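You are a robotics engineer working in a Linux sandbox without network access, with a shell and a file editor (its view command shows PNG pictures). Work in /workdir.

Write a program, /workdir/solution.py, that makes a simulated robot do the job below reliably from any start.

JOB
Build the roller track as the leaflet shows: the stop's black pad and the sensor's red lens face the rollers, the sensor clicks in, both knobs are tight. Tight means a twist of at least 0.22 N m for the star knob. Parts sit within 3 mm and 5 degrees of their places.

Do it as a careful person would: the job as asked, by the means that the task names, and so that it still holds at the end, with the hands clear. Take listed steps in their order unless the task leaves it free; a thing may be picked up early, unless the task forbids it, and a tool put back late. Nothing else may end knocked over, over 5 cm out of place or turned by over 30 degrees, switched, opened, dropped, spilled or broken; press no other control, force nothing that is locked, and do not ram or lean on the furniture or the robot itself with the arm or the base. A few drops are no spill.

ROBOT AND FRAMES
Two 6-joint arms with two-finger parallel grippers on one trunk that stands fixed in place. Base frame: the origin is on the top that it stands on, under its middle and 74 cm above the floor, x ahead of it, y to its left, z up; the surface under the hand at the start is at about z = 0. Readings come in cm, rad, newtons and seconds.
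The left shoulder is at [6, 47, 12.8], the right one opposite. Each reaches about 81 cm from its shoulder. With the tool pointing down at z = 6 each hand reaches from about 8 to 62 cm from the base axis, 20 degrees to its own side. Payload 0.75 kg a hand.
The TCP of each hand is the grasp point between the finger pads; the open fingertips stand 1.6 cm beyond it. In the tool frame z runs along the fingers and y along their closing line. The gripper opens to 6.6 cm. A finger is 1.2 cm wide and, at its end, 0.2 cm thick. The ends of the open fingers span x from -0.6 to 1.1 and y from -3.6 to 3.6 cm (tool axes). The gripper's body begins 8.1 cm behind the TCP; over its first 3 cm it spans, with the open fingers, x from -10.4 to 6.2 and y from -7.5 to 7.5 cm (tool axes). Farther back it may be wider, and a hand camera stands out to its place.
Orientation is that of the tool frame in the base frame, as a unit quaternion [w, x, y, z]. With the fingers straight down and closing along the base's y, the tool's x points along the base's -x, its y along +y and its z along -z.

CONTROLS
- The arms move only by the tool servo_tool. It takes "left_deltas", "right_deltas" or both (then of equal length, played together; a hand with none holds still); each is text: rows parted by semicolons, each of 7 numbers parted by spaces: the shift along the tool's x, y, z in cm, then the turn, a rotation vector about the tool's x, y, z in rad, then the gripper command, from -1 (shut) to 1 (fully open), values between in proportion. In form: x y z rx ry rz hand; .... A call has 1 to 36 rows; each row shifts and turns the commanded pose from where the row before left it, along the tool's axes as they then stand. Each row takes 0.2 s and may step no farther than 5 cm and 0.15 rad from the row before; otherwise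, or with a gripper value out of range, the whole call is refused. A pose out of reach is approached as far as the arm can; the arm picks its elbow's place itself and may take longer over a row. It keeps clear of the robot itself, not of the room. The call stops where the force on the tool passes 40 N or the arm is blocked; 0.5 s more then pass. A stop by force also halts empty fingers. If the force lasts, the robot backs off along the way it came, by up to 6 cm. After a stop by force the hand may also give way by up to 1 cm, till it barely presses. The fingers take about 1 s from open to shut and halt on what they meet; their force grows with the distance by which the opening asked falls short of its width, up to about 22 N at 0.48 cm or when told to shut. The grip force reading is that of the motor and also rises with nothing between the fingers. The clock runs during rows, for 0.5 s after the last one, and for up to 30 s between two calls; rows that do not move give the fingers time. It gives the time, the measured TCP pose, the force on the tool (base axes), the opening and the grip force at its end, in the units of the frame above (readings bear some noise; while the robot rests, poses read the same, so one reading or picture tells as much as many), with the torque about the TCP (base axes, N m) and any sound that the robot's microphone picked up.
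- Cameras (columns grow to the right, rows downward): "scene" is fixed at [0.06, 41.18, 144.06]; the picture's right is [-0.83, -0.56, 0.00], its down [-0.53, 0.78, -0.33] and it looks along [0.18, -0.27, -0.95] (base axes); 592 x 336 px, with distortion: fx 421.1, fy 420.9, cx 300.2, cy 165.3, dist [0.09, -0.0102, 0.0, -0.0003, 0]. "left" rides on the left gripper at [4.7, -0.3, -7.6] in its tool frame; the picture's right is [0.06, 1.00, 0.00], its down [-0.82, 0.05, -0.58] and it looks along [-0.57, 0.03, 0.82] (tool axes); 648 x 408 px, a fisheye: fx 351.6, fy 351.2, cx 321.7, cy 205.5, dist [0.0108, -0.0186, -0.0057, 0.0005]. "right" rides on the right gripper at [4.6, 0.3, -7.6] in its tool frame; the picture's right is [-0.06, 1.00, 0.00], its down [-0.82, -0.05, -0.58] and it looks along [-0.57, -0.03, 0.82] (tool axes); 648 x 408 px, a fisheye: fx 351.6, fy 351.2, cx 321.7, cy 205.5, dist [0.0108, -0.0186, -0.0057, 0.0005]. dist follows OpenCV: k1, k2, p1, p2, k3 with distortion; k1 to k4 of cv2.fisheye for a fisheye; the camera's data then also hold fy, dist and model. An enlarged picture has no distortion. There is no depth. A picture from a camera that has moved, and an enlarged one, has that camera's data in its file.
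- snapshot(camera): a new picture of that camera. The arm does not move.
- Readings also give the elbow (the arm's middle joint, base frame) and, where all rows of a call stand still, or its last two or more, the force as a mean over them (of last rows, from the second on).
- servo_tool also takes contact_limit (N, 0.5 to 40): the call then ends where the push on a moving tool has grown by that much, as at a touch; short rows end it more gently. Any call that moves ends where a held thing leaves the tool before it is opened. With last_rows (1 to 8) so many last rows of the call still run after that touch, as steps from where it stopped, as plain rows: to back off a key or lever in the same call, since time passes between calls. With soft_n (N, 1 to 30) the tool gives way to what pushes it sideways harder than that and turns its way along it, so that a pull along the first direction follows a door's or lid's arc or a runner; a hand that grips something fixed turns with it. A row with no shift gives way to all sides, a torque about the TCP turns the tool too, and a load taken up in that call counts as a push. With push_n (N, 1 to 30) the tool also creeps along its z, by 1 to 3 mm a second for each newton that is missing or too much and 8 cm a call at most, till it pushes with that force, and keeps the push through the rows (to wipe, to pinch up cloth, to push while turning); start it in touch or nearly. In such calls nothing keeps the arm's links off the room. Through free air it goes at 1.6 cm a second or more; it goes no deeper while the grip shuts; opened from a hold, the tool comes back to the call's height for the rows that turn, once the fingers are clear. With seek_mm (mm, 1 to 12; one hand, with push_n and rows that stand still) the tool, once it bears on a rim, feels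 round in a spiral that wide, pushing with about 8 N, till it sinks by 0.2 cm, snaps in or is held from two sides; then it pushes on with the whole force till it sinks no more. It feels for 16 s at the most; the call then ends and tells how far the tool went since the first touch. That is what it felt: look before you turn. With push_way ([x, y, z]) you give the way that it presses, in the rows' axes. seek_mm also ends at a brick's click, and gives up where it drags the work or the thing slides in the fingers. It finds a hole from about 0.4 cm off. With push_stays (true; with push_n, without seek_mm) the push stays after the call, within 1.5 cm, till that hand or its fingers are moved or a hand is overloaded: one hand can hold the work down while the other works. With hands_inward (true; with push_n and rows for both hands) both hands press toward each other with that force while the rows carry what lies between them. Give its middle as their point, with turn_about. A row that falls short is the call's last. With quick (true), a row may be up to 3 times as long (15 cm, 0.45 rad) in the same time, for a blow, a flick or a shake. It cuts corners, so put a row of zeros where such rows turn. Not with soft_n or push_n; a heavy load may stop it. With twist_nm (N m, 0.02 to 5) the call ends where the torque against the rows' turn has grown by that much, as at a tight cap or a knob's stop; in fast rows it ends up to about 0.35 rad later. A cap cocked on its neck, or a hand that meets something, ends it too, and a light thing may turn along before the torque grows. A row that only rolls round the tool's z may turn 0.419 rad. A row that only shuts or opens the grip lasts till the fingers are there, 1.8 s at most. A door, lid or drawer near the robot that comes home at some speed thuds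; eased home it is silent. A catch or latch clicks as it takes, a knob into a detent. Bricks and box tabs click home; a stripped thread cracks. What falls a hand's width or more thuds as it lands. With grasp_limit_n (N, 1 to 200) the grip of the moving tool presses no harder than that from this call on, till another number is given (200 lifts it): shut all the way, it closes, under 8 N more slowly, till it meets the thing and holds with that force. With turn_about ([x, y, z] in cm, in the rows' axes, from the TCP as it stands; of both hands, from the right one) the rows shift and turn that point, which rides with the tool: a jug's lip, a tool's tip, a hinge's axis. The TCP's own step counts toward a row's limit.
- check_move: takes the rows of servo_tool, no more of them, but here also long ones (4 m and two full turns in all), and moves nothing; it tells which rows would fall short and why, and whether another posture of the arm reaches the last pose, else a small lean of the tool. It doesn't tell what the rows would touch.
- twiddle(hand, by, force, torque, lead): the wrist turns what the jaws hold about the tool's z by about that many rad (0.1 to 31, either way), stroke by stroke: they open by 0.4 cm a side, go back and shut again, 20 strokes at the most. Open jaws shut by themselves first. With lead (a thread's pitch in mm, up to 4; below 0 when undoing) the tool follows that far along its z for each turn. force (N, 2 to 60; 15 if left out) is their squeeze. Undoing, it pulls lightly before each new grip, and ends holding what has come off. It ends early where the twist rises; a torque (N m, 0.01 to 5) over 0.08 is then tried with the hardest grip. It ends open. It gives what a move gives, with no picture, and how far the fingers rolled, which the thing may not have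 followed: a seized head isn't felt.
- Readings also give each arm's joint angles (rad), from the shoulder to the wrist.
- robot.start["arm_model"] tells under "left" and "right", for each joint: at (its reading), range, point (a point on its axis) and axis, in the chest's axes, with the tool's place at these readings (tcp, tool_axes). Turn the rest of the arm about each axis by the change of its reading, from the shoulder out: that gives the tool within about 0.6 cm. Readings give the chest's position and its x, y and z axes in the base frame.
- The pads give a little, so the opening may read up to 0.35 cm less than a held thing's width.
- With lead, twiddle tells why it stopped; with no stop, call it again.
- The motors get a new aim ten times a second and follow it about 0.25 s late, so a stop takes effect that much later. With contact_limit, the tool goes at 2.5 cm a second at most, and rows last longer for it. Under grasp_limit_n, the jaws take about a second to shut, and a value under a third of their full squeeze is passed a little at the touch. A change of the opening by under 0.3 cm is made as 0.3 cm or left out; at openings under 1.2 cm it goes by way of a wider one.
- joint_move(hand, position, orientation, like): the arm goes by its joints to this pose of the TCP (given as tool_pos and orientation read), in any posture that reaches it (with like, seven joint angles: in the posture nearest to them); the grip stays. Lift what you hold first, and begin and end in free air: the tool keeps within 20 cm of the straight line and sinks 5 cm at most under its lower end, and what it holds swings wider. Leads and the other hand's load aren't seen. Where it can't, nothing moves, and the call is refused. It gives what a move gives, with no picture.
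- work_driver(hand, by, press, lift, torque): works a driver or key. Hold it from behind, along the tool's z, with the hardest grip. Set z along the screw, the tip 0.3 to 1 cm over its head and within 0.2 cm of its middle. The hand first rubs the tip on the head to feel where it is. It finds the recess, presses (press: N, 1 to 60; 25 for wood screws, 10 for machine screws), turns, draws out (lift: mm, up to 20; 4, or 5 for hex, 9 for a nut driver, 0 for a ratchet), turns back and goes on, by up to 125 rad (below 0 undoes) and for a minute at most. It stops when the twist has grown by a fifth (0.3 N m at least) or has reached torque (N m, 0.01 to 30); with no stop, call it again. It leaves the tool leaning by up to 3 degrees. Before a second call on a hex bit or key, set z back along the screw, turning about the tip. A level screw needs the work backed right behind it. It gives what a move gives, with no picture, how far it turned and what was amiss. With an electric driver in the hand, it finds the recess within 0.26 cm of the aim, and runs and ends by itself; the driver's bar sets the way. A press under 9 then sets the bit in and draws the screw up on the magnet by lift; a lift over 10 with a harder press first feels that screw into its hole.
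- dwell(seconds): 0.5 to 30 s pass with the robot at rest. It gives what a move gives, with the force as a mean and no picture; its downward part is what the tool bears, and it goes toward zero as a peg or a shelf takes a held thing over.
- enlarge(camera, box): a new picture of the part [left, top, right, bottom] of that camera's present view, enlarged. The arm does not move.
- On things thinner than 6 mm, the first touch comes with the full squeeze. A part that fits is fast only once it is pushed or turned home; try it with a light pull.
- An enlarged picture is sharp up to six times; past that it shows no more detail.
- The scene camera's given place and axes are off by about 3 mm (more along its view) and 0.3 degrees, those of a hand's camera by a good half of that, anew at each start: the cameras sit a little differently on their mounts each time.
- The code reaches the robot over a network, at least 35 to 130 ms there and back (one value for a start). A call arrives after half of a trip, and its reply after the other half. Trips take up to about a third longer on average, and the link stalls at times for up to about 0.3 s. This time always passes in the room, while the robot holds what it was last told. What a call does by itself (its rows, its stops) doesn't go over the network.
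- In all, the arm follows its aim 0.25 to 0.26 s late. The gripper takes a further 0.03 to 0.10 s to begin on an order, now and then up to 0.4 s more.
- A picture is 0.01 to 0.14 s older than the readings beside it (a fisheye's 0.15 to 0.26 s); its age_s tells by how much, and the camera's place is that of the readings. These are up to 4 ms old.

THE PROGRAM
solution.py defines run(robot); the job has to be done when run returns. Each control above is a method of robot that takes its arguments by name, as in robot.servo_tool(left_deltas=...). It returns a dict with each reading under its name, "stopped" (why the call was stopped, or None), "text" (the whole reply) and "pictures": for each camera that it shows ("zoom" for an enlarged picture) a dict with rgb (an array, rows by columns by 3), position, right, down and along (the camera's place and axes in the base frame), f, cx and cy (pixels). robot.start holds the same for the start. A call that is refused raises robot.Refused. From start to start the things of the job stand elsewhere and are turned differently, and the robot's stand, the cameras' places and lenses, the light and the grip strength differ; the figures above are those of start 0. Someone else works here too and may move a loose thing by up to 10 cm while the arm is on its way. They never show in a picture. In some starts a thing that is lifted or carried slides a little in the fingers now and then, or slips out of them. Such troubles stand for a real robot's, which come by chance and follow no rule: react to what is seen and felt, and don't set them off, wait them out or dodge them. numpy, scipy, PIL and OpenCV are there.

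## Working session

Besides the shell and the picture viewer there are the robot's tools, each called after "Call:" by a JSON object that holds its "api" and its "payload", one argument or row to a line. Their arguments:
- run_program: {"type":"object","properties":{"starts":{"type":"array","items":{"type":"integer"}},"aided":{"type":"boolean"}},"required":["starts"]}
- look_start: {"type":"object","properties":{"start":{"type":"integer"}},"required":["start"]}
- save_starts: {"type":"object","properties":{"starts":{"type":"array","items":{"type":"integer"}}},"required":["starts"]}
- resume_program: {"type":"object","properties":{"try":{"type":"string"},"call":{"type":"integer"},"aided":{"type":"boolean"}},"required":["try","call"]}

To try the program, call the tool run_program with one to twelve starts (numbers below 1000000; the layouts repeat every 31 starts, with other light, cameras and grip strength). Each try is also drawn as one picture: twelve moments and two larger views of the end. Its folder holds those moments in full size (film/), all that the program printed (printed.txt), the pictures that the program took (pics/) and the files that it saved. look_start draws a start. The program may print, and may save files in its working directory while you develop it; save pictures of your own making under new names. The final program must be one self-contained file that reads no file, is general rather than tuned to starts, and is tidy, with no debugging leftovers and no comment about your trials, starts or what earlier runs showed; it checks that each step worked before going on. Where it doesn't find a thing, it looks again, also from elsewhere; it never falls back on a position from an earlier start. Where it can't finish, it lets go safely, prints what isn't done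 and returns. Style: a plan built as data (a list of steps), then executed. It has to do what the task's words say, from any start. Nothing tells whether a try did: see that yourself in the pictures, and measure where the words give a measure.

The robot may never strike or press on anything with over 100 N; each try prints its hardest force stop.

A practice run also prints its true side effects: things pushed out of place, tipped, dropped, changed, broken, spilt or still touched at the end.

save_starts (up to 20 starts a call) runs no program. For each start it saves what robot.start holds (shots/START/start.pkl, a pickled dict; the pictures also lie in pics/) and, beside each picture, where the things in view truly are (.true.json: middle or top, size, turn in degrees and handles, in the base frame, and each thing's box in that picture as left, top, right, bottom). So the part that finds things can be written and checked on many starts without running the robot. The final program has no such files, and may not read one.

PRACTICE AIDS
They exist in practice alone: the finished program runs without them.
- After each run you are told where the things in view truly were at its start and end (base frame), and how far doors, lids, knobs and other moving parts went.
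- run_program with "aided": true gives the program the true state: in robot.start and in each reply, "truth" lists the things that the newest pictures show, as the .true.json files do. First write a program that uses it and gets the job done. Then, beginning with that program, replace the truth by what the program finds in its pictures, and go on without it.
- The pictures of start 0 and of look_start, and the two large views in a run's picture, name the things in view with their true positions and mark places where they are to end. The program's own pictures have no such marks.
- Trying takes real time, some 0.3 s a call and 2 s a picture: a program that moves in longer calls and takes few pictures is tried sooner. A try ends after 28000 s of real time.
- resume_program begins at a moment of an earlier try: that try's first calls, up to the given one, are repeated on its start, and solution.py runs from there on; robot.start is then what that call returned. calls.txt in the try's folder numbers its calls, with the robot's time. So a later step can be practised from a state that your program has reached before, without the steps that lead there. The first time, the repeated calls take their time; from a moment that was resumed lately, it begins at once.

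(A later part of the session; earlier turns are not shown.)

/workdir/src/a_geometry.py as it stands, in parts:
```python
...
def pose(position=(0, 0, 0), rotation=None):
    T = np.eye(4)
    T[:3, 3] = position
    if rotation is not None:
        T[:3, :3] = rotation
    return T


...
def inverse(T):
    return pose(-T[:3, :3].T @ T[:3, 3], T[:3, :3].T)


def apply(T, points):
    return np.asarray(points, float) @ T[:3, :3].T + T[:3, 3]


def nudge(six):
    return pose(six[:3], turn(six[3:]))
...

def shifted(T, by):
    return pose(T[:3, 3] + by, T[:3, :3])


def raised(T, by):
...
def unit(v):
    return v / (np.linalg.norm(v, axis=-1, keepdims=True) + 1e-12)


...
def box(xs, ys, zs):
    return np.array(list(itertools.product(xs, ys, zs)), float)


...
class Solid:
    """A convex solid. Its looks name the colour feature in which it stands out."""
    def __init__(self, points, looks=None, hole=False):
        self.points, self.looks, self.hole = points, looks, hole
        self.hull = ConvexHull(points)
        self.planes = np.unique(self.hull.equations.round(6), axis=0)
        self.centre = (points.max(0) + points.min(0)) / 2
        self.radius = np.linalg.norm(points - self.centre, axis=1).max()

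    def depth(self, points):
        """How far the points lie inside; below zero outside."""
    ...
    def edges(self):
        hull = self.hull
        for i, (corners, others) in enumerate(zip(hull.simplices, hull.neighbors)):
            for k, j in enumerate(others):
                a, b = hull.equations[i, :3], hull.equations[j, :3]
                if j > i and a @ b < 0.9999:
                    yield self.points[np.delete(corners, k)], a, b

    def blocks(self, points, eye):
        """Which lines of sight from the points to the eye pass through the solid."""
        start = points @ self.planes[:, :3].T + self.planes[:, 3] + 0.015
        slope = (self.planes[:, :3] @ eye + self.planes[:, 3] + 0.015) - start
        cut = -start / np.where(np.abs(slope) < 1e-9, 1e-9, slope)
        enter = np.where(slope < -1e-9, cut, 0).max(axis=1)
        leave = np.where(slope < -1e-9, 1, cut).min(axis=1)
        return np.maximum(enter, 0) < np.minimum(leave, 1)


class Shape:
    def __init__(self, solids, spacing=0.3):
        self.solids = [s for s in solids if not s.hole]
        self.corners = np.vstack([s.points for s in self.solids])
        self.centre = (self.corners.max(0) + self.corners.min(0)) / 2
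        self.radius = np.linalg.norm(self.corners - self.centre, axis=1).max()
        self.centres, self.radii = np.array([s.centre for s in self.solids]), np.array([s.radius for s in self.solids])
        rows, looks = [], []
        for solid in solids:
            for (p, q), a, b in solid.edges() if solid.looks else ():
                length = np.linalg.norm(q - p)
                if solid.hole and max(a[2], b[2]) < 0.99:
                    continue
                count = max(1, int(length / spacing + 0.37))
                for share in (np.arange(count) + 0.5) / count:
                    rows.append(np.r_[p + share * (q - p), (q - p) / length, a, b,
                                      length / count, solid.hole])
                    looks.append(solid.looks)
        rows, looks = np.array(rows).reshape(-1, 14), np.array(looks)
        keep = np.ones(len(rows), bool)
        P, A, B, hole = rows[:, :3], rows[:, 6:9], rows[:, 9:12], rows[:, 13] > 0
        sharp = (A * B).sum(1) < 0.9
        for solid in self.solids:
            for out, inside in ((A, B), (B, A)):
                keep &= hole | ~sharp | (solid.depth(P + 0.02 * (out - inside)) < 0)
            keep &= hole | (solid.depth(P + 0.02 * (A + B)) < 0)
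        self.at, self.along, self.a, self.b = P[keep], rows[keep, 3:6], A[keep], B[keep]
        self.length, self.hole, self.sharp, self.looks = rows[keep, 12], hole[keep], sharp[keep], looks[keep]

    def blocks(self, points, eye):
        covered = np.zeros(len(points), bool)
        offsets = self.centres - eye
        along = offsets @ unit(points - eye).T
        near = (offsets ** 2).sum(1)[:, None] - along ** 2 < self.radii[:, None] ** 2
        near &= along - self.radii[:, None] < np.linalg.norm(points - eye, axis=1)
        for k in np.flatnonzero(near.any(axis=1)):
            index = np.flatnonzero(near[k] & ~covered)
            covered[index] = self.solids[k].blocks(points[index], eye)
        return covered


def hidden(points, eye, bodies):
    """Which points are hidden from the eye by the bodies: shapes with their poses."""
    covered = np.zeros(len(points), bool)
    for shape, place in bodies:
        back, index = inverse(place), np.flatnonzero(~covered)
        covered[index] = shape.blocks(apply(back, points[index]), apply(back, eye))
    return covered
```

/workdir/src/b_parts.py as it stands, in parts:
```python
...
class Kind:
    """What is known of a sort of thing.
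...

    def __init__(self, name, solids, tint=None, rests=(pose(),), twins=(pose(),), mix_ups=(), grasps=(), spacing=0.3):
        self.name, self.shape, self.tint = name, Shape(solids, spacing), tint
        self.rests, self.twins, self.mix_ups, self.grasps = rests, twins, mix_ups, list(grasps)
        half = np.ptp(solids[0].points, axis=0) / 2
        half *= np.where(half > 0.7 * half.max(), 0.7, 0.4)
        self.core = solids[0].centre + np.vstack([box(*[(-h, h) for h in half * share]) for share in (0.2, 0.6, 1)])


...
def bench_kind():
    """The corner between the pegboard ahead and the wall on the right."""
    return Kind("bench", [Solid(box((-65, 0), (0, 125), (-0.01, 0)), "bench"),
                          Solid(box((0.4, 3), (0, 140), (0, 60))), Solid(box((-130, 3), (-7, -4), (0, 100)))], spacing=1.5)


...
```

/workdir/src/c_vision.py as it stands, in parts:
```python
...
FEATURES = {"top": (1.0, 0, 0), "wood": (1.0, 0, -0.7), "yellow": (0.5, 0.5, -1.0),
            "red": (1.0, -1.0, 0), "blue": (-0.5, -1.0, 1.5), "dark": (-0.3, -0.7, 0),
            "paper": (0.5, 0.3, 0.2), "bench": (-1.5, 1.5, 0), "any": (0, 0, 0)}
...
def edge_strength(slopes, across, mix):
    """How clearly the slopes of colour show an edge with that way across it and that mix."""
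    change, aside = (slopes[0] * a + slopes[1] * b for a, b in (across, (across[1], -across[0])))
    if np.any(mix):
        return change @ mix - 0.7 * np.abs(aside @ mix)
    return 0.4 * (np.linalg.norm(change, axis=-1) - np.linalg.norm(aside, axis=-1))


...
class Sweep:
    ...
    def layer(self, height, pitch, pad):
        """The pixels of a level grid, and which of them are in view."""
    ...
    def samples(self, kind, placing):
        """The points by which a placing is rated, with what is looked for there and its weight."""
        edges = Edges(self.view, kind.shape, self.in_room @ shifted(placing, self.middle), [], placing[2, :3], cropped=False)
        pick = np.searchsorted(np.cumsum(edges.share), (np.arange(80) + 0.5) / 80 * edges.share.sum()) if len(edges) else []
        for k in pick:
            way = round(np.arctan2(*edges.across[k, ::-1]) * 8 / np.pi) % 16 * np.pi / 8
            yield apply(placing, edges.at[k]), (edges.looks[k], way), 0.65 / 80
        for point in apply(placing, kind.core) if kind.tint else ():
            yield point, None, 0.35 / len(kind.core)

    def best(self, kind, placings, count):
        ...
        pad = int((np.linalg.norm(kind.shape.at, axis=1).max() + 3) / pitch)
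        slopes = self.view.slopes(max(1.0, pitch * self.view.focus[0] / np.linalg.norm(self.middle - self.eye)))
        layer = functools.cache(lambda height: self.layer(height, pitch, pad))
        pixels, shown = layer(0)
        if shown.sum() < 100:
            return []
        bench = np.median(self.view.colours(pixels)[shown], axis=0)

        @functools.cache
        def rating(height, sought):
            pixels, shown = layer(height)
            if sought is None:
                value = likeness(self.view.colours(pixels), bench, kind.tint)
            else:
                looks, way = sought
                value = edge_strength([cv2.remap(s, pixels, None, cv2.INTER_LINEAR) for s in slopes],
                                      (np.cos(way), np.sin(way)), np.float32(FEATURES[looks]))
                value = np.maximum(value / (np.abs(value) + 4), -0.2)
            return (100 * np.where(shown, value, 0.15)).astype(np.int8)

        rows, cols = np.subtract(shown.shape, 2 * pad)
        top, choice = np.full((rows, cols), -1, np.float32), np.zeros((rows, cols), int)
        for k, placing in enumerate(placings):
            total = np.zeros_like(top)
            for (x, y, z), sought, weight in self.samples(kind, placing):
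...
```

```bash
cd /workdir; cat src/d_arm.py; cat dev/ld.py; cat dev/t_sweep.py; cat dev/base0.py
```

```text
# --------------------------------------------------------------------------------------
# The arms
# --------------------------------------------------------------------------------------

SIDES = {"left": 1, "right": -1}
LOWEST = np.array([-1.2, -0.6, 0.3, -2.0, 0.3, -2.9])       # the joints' range that is used
HIGHEST = np.array([1.75, 1.19, 2.75, 2.0, 2.12, 2.9])
STRETCH = 59.6                                              # from the shoulder to the wrist, at most


def shoulder(side):
    return np.array([6, 47 * side, 12.8])


def links(side, q):
    """The poses of the upper arm, the forearm and the tool."""
    upper = pose(shoulder(side), rot_z(-side * q[0]) @ rot_y(q[1]))
    fore = upper @ pose((6, 0, 30), rot_y(q[2]))
    return upper, fore, fore @ pose((0, 0, 30), rot_z(-side * q[3]) @ rot_y(q[4]) @ rot_z(-side * q[5])) @ pose((0, 0, 20))


def forward(side, q):
    return links(side, q)[2]


def jacobian(side, q):
    T = forward(side, q)
    return np.array([difference(T, forward(side, q + d)) * 1e4 for d in np.eye(6) * 1e-4]).T


def joints(side, T):
    """The joint angles for one or many poses of the tool; out of reach, the elbow is straight."""
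    wrist = T[..., :3, 3] - 20 * T[..., :3, 2] - shoulder(side)
    upper, kink = np.hypot(6, 30), np.arctan2(6, 30)
    bend = np.arccos(np.clip(((wrist ** 2).sum(-1) - upper ** 2 - 900) / (60 * upper), -1, 1))
    swing = np.arctan2(wrist[..., 1], wrist[..., 0])
    lean = (np.arctan2(np.hypot(wrist[..., 0], wrist[..., 1]), wrist[..., 2])
            - np.arctan2(30 * np.sin(bend), upper + 30 * np.cos(bend)) - kink)
    fore = Rotation.from_euler("ZY", np.stack([swing, lean + bend + kink], -1).reshape(-1, 2)).as_matrix()
    M = (fore.transpose(0, 2, 1) @ T[..., :3, :3].reshape(-1, 3, 3)).reshape(T.shape[:-2] + (3, 3))
    return np.stack([-side * swing, lean, bend + kink, -side * np.arctan2(M[..., 1, 2], M[..., 0, 2]),
                     np.arccos(np.clip(M[..., 2, 2], -1, 1)), -side * np.arctan2(M[..., 2, 1], -M[..., 2, 0])], -1)


def stretch(side, T):
    return np.linalg.norm(T[..., :3, 3] - 20 * T[..., :3, 2] - shoulder(side), axis=-1)


def arm_bodies(side, q, gap):
    upper, fore, tool = links(side, q)
    return [(LINK, upper), (LINK, upper @ pose((5, 0, 0))), (LINK, fore), (HAND, tool)] + [(s, tool @ T) for s, T in fingers(gap)]


import glob,json,pickle,sys,os,time
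for _f in sorted(glob.glob('/workdir/src/*.py')): exec(compile(open(_f).read(),_f,'exec'))
np.set_printoptions(precision=2,suppress=True,linewidth=170)
def q2R(q): return Rotation.from_quat([q[1],q[2],q[3],q[0]]).as_matrix()
def overlay(view,edges,scale=2,search=2.5):
    im=cv2.resize(view.rgb,None,fx=scale,fy=scale,interpolation=cv2.INTER_CUBIC)
    for e in edges:
        if not len(e) or e.view is not view: continue
        o,s=e.search(search)
        for p,n,oo,ss in zip(e.pixels,e.across,o,s):
            c=(0,255,0) if ss>0 and abs(oo)<1.2 else (255,0,255) if ss==0 else (255,128,0)
            cv2.circle(im,tuple(int(v) for v in ((p+.5)*scale-.5)*16),12,c,-1,cv2.LINE_AA,4)
    return im
def show(ims,cols=2,out='a'):
    w=max(i.shape[1] for i in ims); h=max(i.shape[0] for i in ims); M=np.zeros((h*((len(ims)+cols-1)//cols),w*cols,3),np.uint8)
    for k,i in enumerate(ims): M[k//cols*h:k//cols*h+i.shape[0],k%cols*w:k%cols*w+i.shape[1]]=i
    cv2.imwrite(f'/workdir/pics/{out}.png',M[...,::-1])
def tpose(t):
    T=flat(*t['centre'][:2],t['yaw']*DEG)
    return T@pose((-2.25,-1.4,0)) if t['name']=='track frame' else T
exec(open('/workdir/dev/ld.py').read())
ims=[]
def yaws(rest,a,b,step): return [flat(0,0,y*DEG)@rest for y in np.arange(a,b,step)]
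for st in map(int,sys.argv[1:]):
    L=pickle.load(open(f'runs/008_start{st}/log.pkl','rb')); TR=json.load(open(f'shots/{st}/pics/000_scene.true.json'))['things']
    v=View(L[2][2]['pictures']['scene']); r=L[1][2]; t0=time.time()
    B=[(TRUNK,pose())]+[b for h,s in SIDES.items() for b in arm_bodies(s,np.delete(r[h+'_joint angles'],2),6.6)]
    out=[]; E=[]
    for K,name,lo,hi,pl,pitch,n in ((LEAFLET,'leaflet',(55,-25),(80,25),yaws(pose(),-12,13,2),.6,1),(BENCH,'',(68,-95),(100,-52),yaws(pose(),-8,9,1),.7,1),(FRAME,'track frame',(12,-25),(50,25),yaws(pose(),0,360,3),.5,1),
        (CRADLE,'roller cradle',(10,-60),(60,60),yaws(pose(),0,180,4),.5,2),(GUIDE,'guide rail',(10,-70),(75,70),yaws(pose(),0,180,3),.5,2),(STOP,'end stop',(10,-70),(75,70),yaws(pose(),0,180,3),.5,1),
        (SENSOR,'photo sensor',(10,-70),(75,70),yaws(SENSOR.rests[0],0,180,15),.3,1),(KNOB,'star knob',(10,-70),(75,70),yaws(pose(),0,60,20),.3,2)):
        f=Sweep(v,v.given,lo,hi,B).best(K,pl,n+1)
        tr=[tpose(t) for t in TR if t['name']==name]
        out.append(K.name[:5]+' '+' '.join('%.2f(%.1f)'%(m,min([np.linalg.norm((T-t)[:2,3]) for t in tr] or [-1])) for m,T in f))
        if K is BENCH: out.append(str(f[0][1][:2,3])+'%.0f'%(heading(f[0][1])/DEG))
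        for m,T in f[:n]: E.append(Edges(v,K.shape,inverse(v.given)@T,[],T[2,:3]))
        B+=[(K.shape,T) for m,T in f[:n]]
    print(st,' | '.join(out),'%.1fs'%(time.time()-t0)); ims.append(overlay(v,E,1.3))
show(ims[:6])
import numpy as np, pickle, os, sys
from scipy.spatial.transform import Rotation as Rot
def q2R(q): return Rot.from_quat([q[1],q[2],q[3],q[0]]).as_matrix()
def R2q(R):
    q=Rot.from_matrix(R).as_quat(); return [q[3],q[0],q[1],q[2]]
DOWN=np.diag([-1.,1,-1])
def Rz(a): return Rot.from_rotvec([0,0,np.radians(a)]).as_matrix()
def Ry(a): return Rot.from_rotvec([0,np.radians(a),0]).as_matrix()
def ori(yaw,pitch=0): return Rz(yaw)@Ry(-pitch)@DOWN
class Bot:
    def __init__(s,robot):
        s.r=robot; s.last=robot.start; s.log=[]
        s.cmd={h:s.pose(h) for h in('left','right')}; s.g={'left':1.,'right':1.}
    def pose(s,h): return np.array(s.last[h+'_tool_pos']),q2R(s.last[h+'_orientation'])
    def call(s,name,**k):
        r=getattr(s.r,name)(**k)
        if 'left_tool_pos' in r: s.last=r
        s.log.append((name,k,r))
        return r
    def rows(s,h,p,R,g=None,step=3.,rs=.12,n=None):
        p0,R0=s.cmd[h]; w=Rot.from_matrix(R0.T@R).as_rotvec()
        g=s.g[h] if g is None else g
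        n=n or int(max(1,np.ceil(np.linalg.norm(p-p0)/step),np.ceil(np.linalg.norm(w)/rs)))
        out=[]
        for i in range(n):
            Ri=R0@Rot.from_rotvec(w*i/n).as_matrix()
            out.append(list(Ri.T@(p-p0)/n)+list(w/n)+[g])
        s.cmd[h]=(np.array(p,float),R); s.g[h]=g
        return out
    def go(s,h,p,R,g=None,step=3.,n=None,**k):
        p=np.array(p,float)
        rows=s.rows(h,p,R,g,step,n=n)
        for i in range(0,len(rows),36):
            r=s.call('servo_tool',**{h+'_deltas':';'.join(' '.join('%.5f'%v for v in x) for x in rows[i:i+36])},**k)
        pm,Rm=s.pose(h)
        print(h,'go',np.round(p,2),'err',np.round(pm-p,2),np.round(np.degrees(Rot.from_matrix(Rm@R.T).as_rotvec()),2),'F',r[h+'_wrist_force'],'gap',r[h+'_finger_gap'],r['stopped'],'t',r['t'],list(r.get('pictures',{})))
        return r
    def save(s): pickle.dump(s.log,open('log.pkl','wb'))
def rz(a): return Rot.from_rotvec([0,0,a]).as_matrix()
def ry(a): return Rot.from_rotvec([0,a,0]).as_matrix()
SIDE={'left':1,'right':-1}
def fk(h,q):
    s=-SIDE[h]; p=np.array([6,47*SIDE[h],12.8]); R=rz(s*q[0])@ry(q[1]); p=p+R@[6,0,30]; R=R@ry(q[3]); p=p+R@[0,0,30]
    R=R@rz(s*q[4])@ry(q[5])@rz(s*q[6]); return p+R@[0,0,20],R
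def ik(h,p,R):
    s=-SIDE[h]; w=np.array(p)-20*R[:,2]-[6,47*SIDE[h],12.8]; az=np.arctan2(w[1],w[0]); r=np.hypot(w[0],w[1]); D=np.linalg.norm(w)
    a=np.hypot(6,30); o=np.arctan2(6,30); c=(D*D-a*a-900)/(60*a)
    if c>1: return None,D
    e=np.arccos(c); q2=np.arctan2(r,w[2])-np.arctan2(30*np.sin(e),a+30*c)-o; q4=e+o
    M=(rz(az)@ry(q2+q4)).T@R
    return np.array([s*az,q2,0,q4,s*np.arctan2(M[1,2],M[0,2]),np.arccos(M[2,2]),s*np.arctan2(M[2,1],-M[2,0])]),D
def lookpose(cam,target,yaw):
    """tool pose with the camera at cam looking at target; yaw = heading of -x_tool"""
    cam=np.array(cam,float); a=np.array(target,float)-cam; a/=np.linalg.norm(a)
    d=np.array([np.cos(np.radians(yaw)),np.sin(np.radians(yaw)),0.]); d=d-a*(a@d); d/=np.linalg.norm(d); r=np.cross(d,a)
    C=np.array([r,d,a]).T; Ct=np.array([[0,1,0],[-.82,0,-.572],[-.572,0,.82]]).T
    R=C@Ct.T; u,_,v=np.linalg.svd(R); R=u@v
    return cam-R@[4.65,0,-7.6],R
```

View /workdir/start0/pics/000_scene.png

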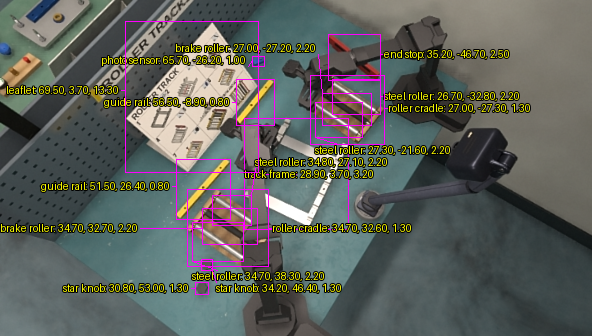

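```bash
cd /workdir; python3 - <<'E'
import json
for st in range(16):
    TR=json.load(open(f'shots/{st}/pics/000_scene.true.json'))['things']
    print(st,' '.join('%s(%.0f,%.0f,%.0f)'%(t['name'].split()[0][:4]+t['name'].split()[-1][:2],t['centre'][0],t['centre'][1],t['yaw']) for t in TR if 'roller' not in t['name'] or 'cradle' in t['name']))
print(json.dumps(json.load(open(f'shots/0/pics/000_scene.true.json')))[:1500])
E
cat dev/mont.py; ls runs/009_start3 runs/009_start3/*|head -30
```

```text
0 tracfr(29,4,-82) endst(35,-47,-100) guidra(52,26,87) guidra(56,-9,-91) starkn(34,46,-68) starkn(31,53,-79) photse(66,-26,-32) rollcr(27,-27,-93) rollcr(35,33,-90) leafle(70,4,-90)
1 tracfr(27,4,-3) endst(41,-47,-171) guidra(55,44,-7) guidra(52,-16,93) starkn(54,34,-86) starkn(53,25,102) photse(62,-35,66) rollcr(35,29,-89) rollcr(36,-24,-89) leafle(69,5,-92)
2 tracfr(29,2,-89) endst(39,-41,92) guidra(51,29,-84) guidra(49,-12,-98) starkn(35,47,57) starkn(61,30,-120) photse(48,-35,100) rollcr(28,-29,-96) rollcr(33,30,-85) leafle(68,1,-89)
3 tracfr(33,2,-91) endst(35,-47,-83) guidra(54,26,-85) guidra(54,-7,-95) starkn(38,52,-20) starkn(63,38,93) photse(56,-29,133) rollcr(32,-25,-88) rollcr(36,31,-96) leafle(69,-3,-92)
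4 tracfr(27,-7,-162) endst(31,-55,78) guidra(54,15,-86) guidra(53,-25,-85) starkn(49,43,67) starkn(38,42,121) photse(64,-35,-84) rollcr(36,-37,-83) rollcr(23,22,-90)
5 tracfr(32,-7,-94) endst(29,-58,78) guidra(54,11,-91) guidra(51,-26,-89) starkn(36,36,-118) starkn(18,34,-91) photse(64,-34,50) rollcr(34,-35,-87) rollcr(36,22,-88) leafle(68,4,-93)
6 tracfr(29,9,-10) endst(28,-35,-92) guidra(52,34,92) guidra(52,0,-97) starkn(42,51,-10) starkn(59,41,-104) photse(51,-36,14) rollcr(30,-19,-93) rollcr(36,38,-96) leafle(67,12,-92)
7 tracfr(31,-8,-89) endst(38,-57,-67) guidra(54,11,-89) guidra(53,-23,99) starkn(35,38,-103) starkn(42,43,-134) photse(61,-38,-3) rollcr(38,25,-92) rollcr(34,-36,-90)
8 tracfr(36,4,-88) endst(42,-48,-68) guidra(53,24,-93) guidra(54,-6,-95) starkn(22,46,-108) starkn(44,50,-91) photse(61,-28,-147) rollcr(24,-28,-91) rollcr(32,32,-87) leafle(68,6,-91)
9 tracfr(33,5,-90) endst(28,-45,-125) guidra(58,36,-112) guidra(52,1,-87) starkn(35,50,17) starkn(45,48,176) photse(51,-24,-151) rollcr(33,-25,-88) rollcr(31,35,-90) leafle(69,0,-88)
10 tracfr(34,4,-94) endst(46,-40,169) guidra(55,27,90) guidra(55,-7,-88) starkn(52,46,-76) starkn(26,54,-8) photse(49,-20,-137) rollcr(26,-25,-96) rollcr(30,32,-93) leafle(69,3,-91)
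11 tracfr(28,-7,-83) endst(39,-60,105) guidra(49,34,-80) guidra(50,-20,-100) starkn(27,38,-33) starkn(31,47,0) photse(52,-39,30) rollcr(30,22,-90) rollcr(33,-40,-89) leafle(64,-7,-90)
12 tracfr(26,-8,-5) endst(30,-51,-74) guidra(51,12,-73) guidra(56,-19,-88) starkn(25,41,118) starkn(44,34,25) photse(54,-44,22) rollcr(33,-35,-82) rollcr(28,21,-86) leafle(69,-12,-90)
13 tracfr(28,-3,-174) endst(41,-54,-121) guidra(54,24,-80) guidra(52,-6,-78) starkn(43,47,-120) starkn(28,47,-37) photse(64,-31,-50) rollcr(29,-30,-94) rollcr(32,26,-96) leafle(69,-3,-89)
14 tracfr(28,2,-16) endst(28,-44,58) guidra(52,30,-99) guidra(53,-9,-85) starkn(25,54,46) starkn(38,48,125) photse(60,-22,-167) rollcr(37,-26,-90) rollcr(29,31,-86) leafle(67,5,-91)
15 tracfr(23,-5,-91) endst(30,-56,-19) guidra(56,29,-112) guidra(60,-48,-81) starkn(20,41,-73) starkn(40,38,-1) photse(45,-50,-90) rollcr(26,25,-95) rollcr(35,-34,-93)
{"time_s": 0.0, "things": [{"name": "track frame", "centre": [28.9, 3.7, 3.2], "size": [32.5, 27.6, 6.4], "yaw": -82.0, "tilt": 0, "foot_top_z": [0.0, 6.4], "box": [244, 118, 348, 229]}, {"name": "steel roller", "centre": [34.7, 38.3, 2.2], "size": [2.3, 23.6, 2.3], "yaw": -90.0, "tilt": 9, "foot_top_z": [0.9, 3.5], "box": [192, 222, 243, 261]}, {"name": "steel roller", "centre": [27.3, -21.6, 2.2], "size": [2.3, 23.6, 2.3], "yaw": -93.0, "tilt": 9, "foot_top_z": [0.9, 3.5], "box": [315, 102, 362, 137]}, {"name": "steel roller", "centre": [34.8, 27.1, 2.2], "size": [2.3, 23.6, 2.3], "yaw": -90.0, "tilt": 9, "foot_top_z": [0.9, 3.5], "box": [212, 195, 251, 225]}, {"name": "steel roller", "centre": [26.7, -32.8, 2.2], "size": [2.3, 23.6, 2.3], "yaw": -93.0, "tilt": 9, "foot_top_z": [0.9, 3.5], "box": [332, 79, 380, 114]}, {"name": "brake roller", "centre": [34.7, 32.7, 2.2], "size": [2.3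, 23.6, 2.3], "yaw": -90.0, "tilt": 9, "foot_top_z": [0.9, 3.5], "box": [202, 208, 257, 244]}, {"name": "brake roller", "centre": [27.0, -27.2, 2.2], "size": [2.3, 23.6, 2.3], "yaw": -93.0, "tilt": 9, "foot_top_z": [0.9, 3.5], "box": [322, 93, 371, 125]}, {"name": "end stop", "centre": [35.2, -46.7, 2.5], "size": [1.7, 24.8, 5.0], "yaw": -100.0, "tilt": 0, "foot_top_z": [0.0, 5.0], "box": [328, 34, 380, 80]}, {"name": "guide rail", "centre": [51.5, 26.4, 0.8], "size": [25.6, 2.0, 1.6], "yaw": 87.0, "tilt": 0, "foot_top_z": [0.0, 1.6], "box": [176, 159, 230, 219]}, {"name": "guide rail", "centre"
import sys
from PIL import Image, ImageDraw
def mont(files,out='/workdir/pics/a.png',cols=2,rot=False,scale=1):
    ims=[Image.open(f).convert('RGB') for f in files]
    if rot: ims=[i.rotate(180) for i in ims]
    if scale!=1: ims=[i.resize((int(i.width*scale),int(i.height*scale)),Image.LANCZOS) for i in ims]
    w=max(i.width for i in ims); rows=[ims[i:i+cols] for i in range(0,len(ims),cols)]
    M=Image.new('RGB',(w*cols,sum(max(i.height for i in r) for r in rows))); y=0; k=0
    for r in rows:
        for j,i in enumerate(r):
            M.paste(i,(j*w,y)); ImageDraw.Draw(M).text((j*w+3,y+3),files[k].split('/')[-1][:-4],fill=(255,0,255)); k+=1
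        y+=max(i.height for i in r)
    M.save(out)
if __name__=='__main__':
    import glob,argparse
    a=argparse.ArgumentParser(); a.add_argument('run'); a.add_argument('n',nargs='+'); a.add_argument('-r',action='store_true'); a.add_argument('-c',type=int,default=2); a.add_argument('-o',default='a'); a.add_argument('-s',type=float,default=1)
    a=a.parse_args(); d=sorted(glob.glob(f'/workdir/runs/{a.run}*'))[0]
    mont([sorted(glob.glob(f'{d}/pics/{int(n):03d}_*.png'))[0] for n in a.n],f'/workdir/pics/{a.o}.png',a.c,a.r,a.s)
runs/009_start3/calls.txt
runs/009_start3/film.png
runs/009_start3/printed.txt
runs/009_start3/solution.py
runs/009_start3/steps.pkl

runs/009_start3:
calls.txt
film
film.png
pics
printed.txt
solution.py
steps.pkl

runs/009_start3/film:
00_0s.png
01_21s.png
02_42s.png
03_68s.png
04_89s.png
05_111s.png
06_138s.png
07_171s.png
08_213s.png
09_277s.png
10_343s.png
11_405s.png

runs/009_start3/pics:
```

```bash
cd /workdir; cat dev/t_finger.py; cat dev/t_steps.py; cat solution.py; df -h /workdir | tail -1; python3 - <<'E'
import pickle
L=pickle.load(open('runs/007_start0/log.pkl','rb'))
seen=set()
for n,k,r in L:
    key=(n,r.get('stopped'),tuple(sorted(k)))
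    if key not in seen:
        seen.add(key); print(key, '|', r['text'][:260].replace('\n',' / '))
E
```

```text
exec(open('/workdir/dev/load.py').read())
PAR.update(fxa=0.894, fza=1.617, fya=-0.015, fxb=-0.028, fzb=1.472, fyb=0.041, fth=0.168, fxf=-2.876, fyf=-0.688, fxn=2.727, fyn=-3.419)
class MF(Fit):
    def edges(self):
        for v,gap in zip(self.views,self.gaps):
            th=fingers(gap)
            for t,o in zip(th,self.things): t.hand=None; t.shape=o.shape
            f=Fit([v],self.start[0],self.root[:6,:6],th); f.x=self.x
            for t,e,J in f.edges():
                k=th.index(t); self.start[1+k]=t.pose; yield self.things[k],e,J
def mk(pg,h):
    th=fingers(6.6)
    for t in th: t.hand=None; t.shape=Shape(finger_solids(PAR,int(t.name[1:])))
    f=MF([View(p,MOUNT[h]) for p,g in pg],np.eye(4),[.15,.15,.15,.003,.003,.003],th); f.gaps=[g for p,g in pg]; return f.solve(2)
fits=[];lab=[]
for i in range(16):
    s=pickle.load(open(f'shots/{i}/start.pkl','rb'))
    for h in('left','right'): fits.append(mk([(s['pictures'][h],6.6)],h)); lab.append((i,h))
M=[]
for st in (3,4,12):
  L=pickle.load(open(f'runs/006_start{st}/log.pkl','rb'))
  for h in('left','right'):
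    I=[i for i,(n,k,r) in enumerate(L) if n=='snapshot' and k['camera']==h][:5]
    pg=[(L[i][2]['pictures'][h],L[i-1][2][h+'_finger_gap']) for i in (I[4],I[0],I[1],I[2])]; M.append((pg,h)); fits.append(mk(pg,h)); lab.append((st,h))
P=parfit(fits,{'f-1':lambda p:finger_solids(p,-1),'f1':lambda p:finger_solids(p,1)},[k for k in PAR if k[0]=='f'],PAR,prior=.1,iters=8,reach=(4,4,3,3,3,2,2,2))
for h in('left','right'):
    X=np.array([difference(np.eye(4),f.carrier) for f,l in zip(fits,lab) if l[1]==h]); X[:,3:]/=DEG; print(h,X.mean(0),X.std(0))
for pg,h in M[:3]:
  for x in pg:
    f=mk([x],h); print(x[1],difference(np.eye(4),f.carrier)[:3],np.array(list(f.match.values())))
f=fits[-1]; show([overlay(v,[e for _,e,_ in f.edges() if e.view is v],1.4) for v in (f.views[0],f.views[3])])
exec(open('/workdir/dev/ld.py').read())
O=pickle.load(open('runs/009_start3/steps.pkl','rb'))
im=np.full((6*210,1500,3),255,np.uint8)
for k,h in enumerate(O):
    c=np.delete([o[0] for o in O[h]],2,1)/DEG; m=np.delete([o[1] for o in O[h]],2,1)/DEG
    print(h,'creep after call',np.percentile([np.linalg.norm(np.subtract(o[2],o[4])) for o in O[h] if o[4] is not None],[50,90,100]))
    if k: continue
    for j in range(6):
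        n=275; s=100/2.1 if j==1 else 100/1.6
        for a,col in((c,(255,0,0)),(m,(0,0,0))):
            p=np.c_[np.arange(n)*5.4,j*210+105-(a[:n,j]-c[:,j].mean())*s*.9].astype(np.int32); cv2.polylines(im,[p],False,col,1,cv2.LINE_AA)
show([im],1)
import sys; sys.path.insert(0,'/workdir/dev')
from base0 import *
import base0
base0.print=lambda *a,**k:None
def run(robot):
    b=Bot(robot); rng=np.random.default_rng(1); out={h:[] for h in SIDE}
    P={'left':(np.array([36,12,14.]),ori(-20)),'right':(np.array([34,-22,14.]),ori(30))}
    for h in SIDE: b.go(h,*P[h])
    q0={h:ik(h,*P[h])[0] for h in SIDE}; q={h:q0[h].copy() for h in SIDE}; way={h:np.ones(7) for h in SIDE}
    for i in range(330):
        rows={}
        for h in SIDE:
            size=[.05,.1,.2,.4,.8,1.5][min(5,i//55)]
            d=np.radians(size)*rng.uniform(.5,1.5,7)*(rng.random(7)<.7); d[2]=0
            lim=np.radians(np.array([.7,1.4,0,.7,.7,.7,.7])+size*.6)
            way[h]=np.where(np.abs(q[h]-q0[h])>lim,-np.sign(q[h]-q0[h]),way[h]); q[h]=q[h]+d*way[h]
            rows[h]=b.rows(h,*fk(h,q[h]),n=1 if i%2 else 3)
        r=b.call('servo_tool',**{h+'_deltas':';'.join(' '.join('%.6f'%v for v in x) for x in rows[h]) for h in SIDE})
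        r2=b.call('dwell',seconds=.5) if i%5==0 else None
        for h in SIDE: out[h].append((q[h].copy(),r[h+'_joint angles'],r[h+'_tool_pos'],r[h+'_wrist_force'],r2 and r2[h+'_tool_pos'],r['t']))
    pickle.dump(out,open('steps.pkl','wb'))
/dev/vda        252G  2.2G   79G   3% /
('servo_tool', None, ('right_deltas',)) | t: 1.8 / left_tool_pos: [33.29, 11.84, 25.6] / left_orientation: [-0.006, 0.003, 1.0, 0.008] / left_wrist_force: [3.1, -3.5, 2.0] / left_ft_torque: [0.08, 0.02, 0.03] / left_finger_gap: 6.59 / left_finger_force: 0.1 / left_joint angles: [0.911, 0.339, 0.0, 1.016, 0.0, 1.808
('servo_tool', None, ('left_deltas',)) | t: 3.3 / left_tool_pos: [30.08, 3.21, 16.12] / left_orientation: [-0.002, 0.002, 1.0, 0.004] / left_wrist_force: [-3.6, 6.6, -2.1] / left_ft_torque: [0.09, 0.02, -0.08] / left_finger_gap: 6.59 / left_finger_force: 0.0 / left_joint angles: [1.068, 0.524, 0.0, 1.038, 0.0, 1.5
('snapshot', None, ('camera',)) | taken
('dwell', None, ('seconds',)) | t: 90.1 / left_tool_pos: [30.91, 32.77, 15.36] / left_orientation: [-0.108, 0.0, 0.994, -0.004] / left_wrist_force: [3.5, -1.9, -0.9] / left_mean force: [3.58, -2.13, -0.27] / left_ft_torque: [-0.06, -0.06, 0.05] / left_finger_gap: 6.59 / left_finger_force: 0.2 / left_joint a
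('enlarge', None, ('box', 'camera')) | 2.23 times; it has an f, cx and cy of its own
```

```bash
cd /workdir; python3 - <<'E'
import re
p='src/a_geometry.py'; s=open(p).read()
s=s.replace('''def shifted(T, by):''','''def adjoint(T):
    """Carries a small shift and turn from T's axes into those in which T is given."""
    R = T[:3, :3]
    return np.block([[R, np.cross(T[:3, 3], R.T).T], [np.zeros((3, 3)), R]])


def shifted(T, by):''')
s=s.replace('''        self.centre = (points.max(0) + points.min(0)) / 2
        self.radius = np.linalg.norm(points - self.centre, axis=1).max()

    def depth''','''        self.centre, self.half = (points.max(0) + points.min(0)) / 2, np.ptp(points, axis=0) / 2
        self.radius = np.linalg.norm(points - self.centre, axis=1).max()

    def depth''')
s=s.replace('''        self.centre = (self.corners.max(0) + self.corners.min(0)) / 2
''','''        self.centre, self.half = (self.corners.max(0) + self.corners.min(0)) / 2, np.ptp(self.corners, axis=0) / 2
''')
s=s.replace('''    def blocks(self, points, eye):
        covered = np.zeros(len(points), bool)
        offsets''','''    def distance(self, points, far):
        """About how far the points lie from the shape, up to `far`."""
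        result = np.full(len(points), float(far))
        near = np.flatnonzero((np.abs(points - self.centre) < self.half + far).all(axis=1))
        for solid in self.solids if len(near) else ():
            from_box = np.linalg.norm(np.maximum(np.abs(points[near] - solid.centre) - solid.half, 0), axis=1)
            close = from_box < np.maximum(result[near], 1e-6)
            index, from_box = near[close], np.where(from_box[close] > 0, from_box[close], -far)
            result[index] = np.minimum(result[index], np.maximum(from_box, -solid.depth(points[index])))
        return result

    def blocks(self, points, eye):
        covered = np.zeros(len(points), bool)
        offsets''')
s=s.replace('''def hidden(points''','''def spread_out(points, count):
    """So many of the points, as far from each other as may be."""
    chosen, apart = [], np.linalg.norm(points - points.mean(0), axis=1)
    for _ in range(count):
        chosen.append(points[apart.argmax()])
        apart = np.minimum(apart, np.linalg.norm(points - chosen[-1], axis=1))
    return np.array(chosen)


def hidden(points''')
s=s.replace('''    return covered


def spread_out''','''    return covered


def spread_out''')
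s=s.rstrip()+'''


def distance(points, bodies, far=7.0):
    """How far the points lie from the nearest of the bodies."""
    rows = points.reshape(-1, 3)
    return np.min([shape.distance(apply(inverse(T), rows), far) for shape, T in bodies], axis=0).reshape(points.shape[:-1])

'''
s=s.replace('''def apply(T, points):
    return np.asarray(points, float) @ T[:3, :3].T + T[:3, 3]''','''def apply(T, points):
    """The points as moved by a pose, or by each of many."""
    if T.ndim == 3:
        return points @ T[:, :3, :3].transpose(0, 2, 1) + T[:, None, :3, 3]
    return np.asarray(points, float) @ T[:3, :3].T + T[:3, 3]''')
s=s.replace('''def shifted(T, by):
    return pose(T[:3, 3] + by, T[:3, :3])''','''def shifted(T, by):
    T = np.array(T)
    T[..., :3, 3] += by
    return T''')
open(p,'w').write(s)

p='src/c_vision.py'; s=open(p).read()
s=s.replace('''        for k in pick:
            way = round(np.arctan2(*edges.across[k, ::-1]) * 8 / np.pi) % 16 * np.pi / 8
            yield apply(placing, edges.at[k]), (edges.looks[k], way), 0.65 / 80
''','''        points = apply(placing, edges.at)
        x, y = (((self.view.pixels(apply(self.in_room, points + self.middle + d)) - edges.pixels) * edges.across).sum(1)
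                for d in np.eye(3)[:2] * 0.01)
        for k in pick:
            yield points[k], (edges.looks[k], round(np.arctan2(y[k], x[k]) * 8 / np.pi) % 16 * np.pi / 8), 0.65 / 80
''')
s=s.replace('''        @functools.cache
        def rating(height, sought):
            pixels, shown = layer(height)
''','''        @functools.cache
        def texture(height):
            pixels = layer(height)[0]
            return [cv2.remap(s, pixels, None, cv2.INTER_LINEAR) for s in slopes], np.gradient(pixels, axis=(0, 1))

        @functools.cache
        def rating(height, sought):
            pixels, shown = layer(height)
''')
s=s.replace('''                looks, way = sought
                value = edge_strength([cv2.remap(s, pixels, None, cv2.INTER_LINEAR) for s in slopes],
                                      (np.cos(way), np.sin(way)), np.float32(FEATURES[looks]))
''','''                (looks, way), (local, (by_x, by_y)) = sought, texture(height)
                along = unit(float(np.sin(way)) * by_x - float(np.cos(way)) * by_y)
                value = edge_strength(local, (along[..., 1:], -along[..., :1]), np.float32(FEATURES[looks]))
''')
open(p,'w').write(s)

p='src/b_parts.py'; s=open(p).read()
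s=s.replace('''        half = np.ptp(solids[0].points, axis=0) / 2
        half *= np.where(half > 0.7 * half.max(), 0.7, 0.4)
''','''        self.skin = spread_out(self.shape.at, int(30 + 6 * min(self.shape.radius, 15)))
        half = solids[0].half * np.where(solids[0].half > 0.7 * solids[0].half.max(), 0.7, 0.4)
''')
open(p,'w').write(s)
E
python3 dev/t_sweep.py 3 9 12
```

```text
3 leafl 0.40(0.8) 0.19(14.9) | bench 0.13(-1.0) 0.11(-1.0) | [ 81. -62.]0 | frame 0.75(0.5) 0.61(22.4) | cradl 0.76(0.7) 0.75(0.7) 0.43(5.1) | guide 0.86(0.8) 0.86(0.5) 0.67(5.3) | end s 0.66(0.9) 0.53(4.2) | senso 0.78(2.0) 0.30(26.1) | star  0.70(0.7) 0.68(0.8) 0.52(73.8) 4.2s
9 leafl 0.39(1.8) 0.21(10.1) | bench 0.13(-1.0) 0.11(-1.0) | [ 68. -92.]5 | frame 0.81(0.8) 0.63(24.1) | cradl 0.74(1.4) 0.68(1.0) 0.44(5.5) | guide 0.87(1.0) 0.66(5.7) 0.66(4.5) | end s 0.70(1.1) 0.57(4.4) | senso 0.68(1.1) 0.36(1.7) | star  0.71(0.8) 0.70(0.8) 0.55(76.4) 4.1s
12 leafl 0.36(1.3) 0.18(11.5) | bench 0.14(-1.0) 0.06(-1.0) | [ 79. -71.]0 | frame 0.75(0.9) 0.53(22.3) | cradl 0.72(0.8) 0.68(0.8) 0.40(6.0) | guide 0.85(1.4) 0.84(0.8) 0.66(4.4) | end s 0.68(0.5) 0.54(6.2) | senso 0.72(3.2) 0.30(35.6) | star  0.68(0.9) 0.59(1.0) 0.57(73.3) 4.1s
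```

```bash
cd /workdir; python3 - <<'E'
p='src/a_geometry.py'; s=open(p).read()
s=s.replace('''    def __init__(self, solids, spacing=0.3):
        self.solids''','''    def __init__(self, solids, spacing=0.3, real=None):
        """`real` tells which points lie on true edges, where the shape is a part of something larger."""
        self.solids''')
s=s.replace('''        keep = np.ones(len(rows), bool)
        P, A, B, hole = rows[:, :3], rows[:, 6:9], rows[:, 9:12], rows[:, 13] > 0
''','''        P, A, B, hole = rows[:, :3], rows[:, 6:9], rows[:, 9:12], rows[:, 13] > 0
        keep = real(P) if real else np.ones(len(rows), bool)
''')
open(p,'w').write(s)
p='src/b_parts.py'; s=open(p).read()
s=s.replace('''mix_ups=(), grasps=(), spacing=0.3):
        self.name, self.shape, self.tint = name, Shape(solids, spacing), tint''','''mix_ups=(), grasps=(), **sampling):
        self.name, self.shape, self.tint = name, Shape(solids, **sampling), tint''')
s=s.replace('''    return Kind("bench", [Solid(box((-65, 0), (0, 125), (-0.01, 0)), "bench"),
                          Solid(box((0.4, 3), (0, 140), (0, 60))), Solid(box((-130, 3), (-7, -4), (0, 100)))], spacing=1.5)''','''    solids = [Solid(box((-60, 0), (0, 45), (-0.01, 0)), "bench"),
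              Solid(box((0.4, 3), (0, 140), (0, 60))), Solid(box((-130, 3), (-7, -4), (0, 100)))]
    return Kind("bench", solids, spacing=1.5, real=lambda points: np.abs(points[:, :2]).min(axis=1) < 0.01)''')
open(p,'w').write(s)
E
python3 dev/t_sweep.py 3 9 12 2 5 7 | cut -c1-100
```

```text
3 leafl 0.40(0.8) 0.19(14.9) | bench 0.40(-1.0) 0.11(-1.0) | [ 81.  -61.5]0 | frame 0.75(0.5) 0.61(2
9 leafl 0.39(1.8) 0.21(10.1) | bench 0.26(-1.0) 0.10(-1.0) | [ 73.  -62.5]0 | frame 0.80(0.8) 0.63(2
12 leafl 0.36(1.3) 0.18(11.5) | bench 0.39(-1.0) 0.10(-1.0) | [ 79.5 -71.5]0 | frame 0.75(0.9) 0.53(
2 leafl 0.44(2.5) 0.23(6.2) | bench 0.40(-1.0) 0.06(-1.0) | [ 82. -63.]1 | frame 0.51(0.8) 0.41(7.9)
5 leafl 0.40(0.6) 0.19(14.9) | bench 0.45(-1.0) 0.10(-1.0) | [ 80. -71.]0 | frame 0.74(0.7) 0.51(23.
7 leafl 0.38(-1.0) 0.19(-1.0) | bench 0.42(-1.0) 0.08(-1.0) | [ 80.  -71.5]0 | frame 0.73(0.3) 0.51(
```

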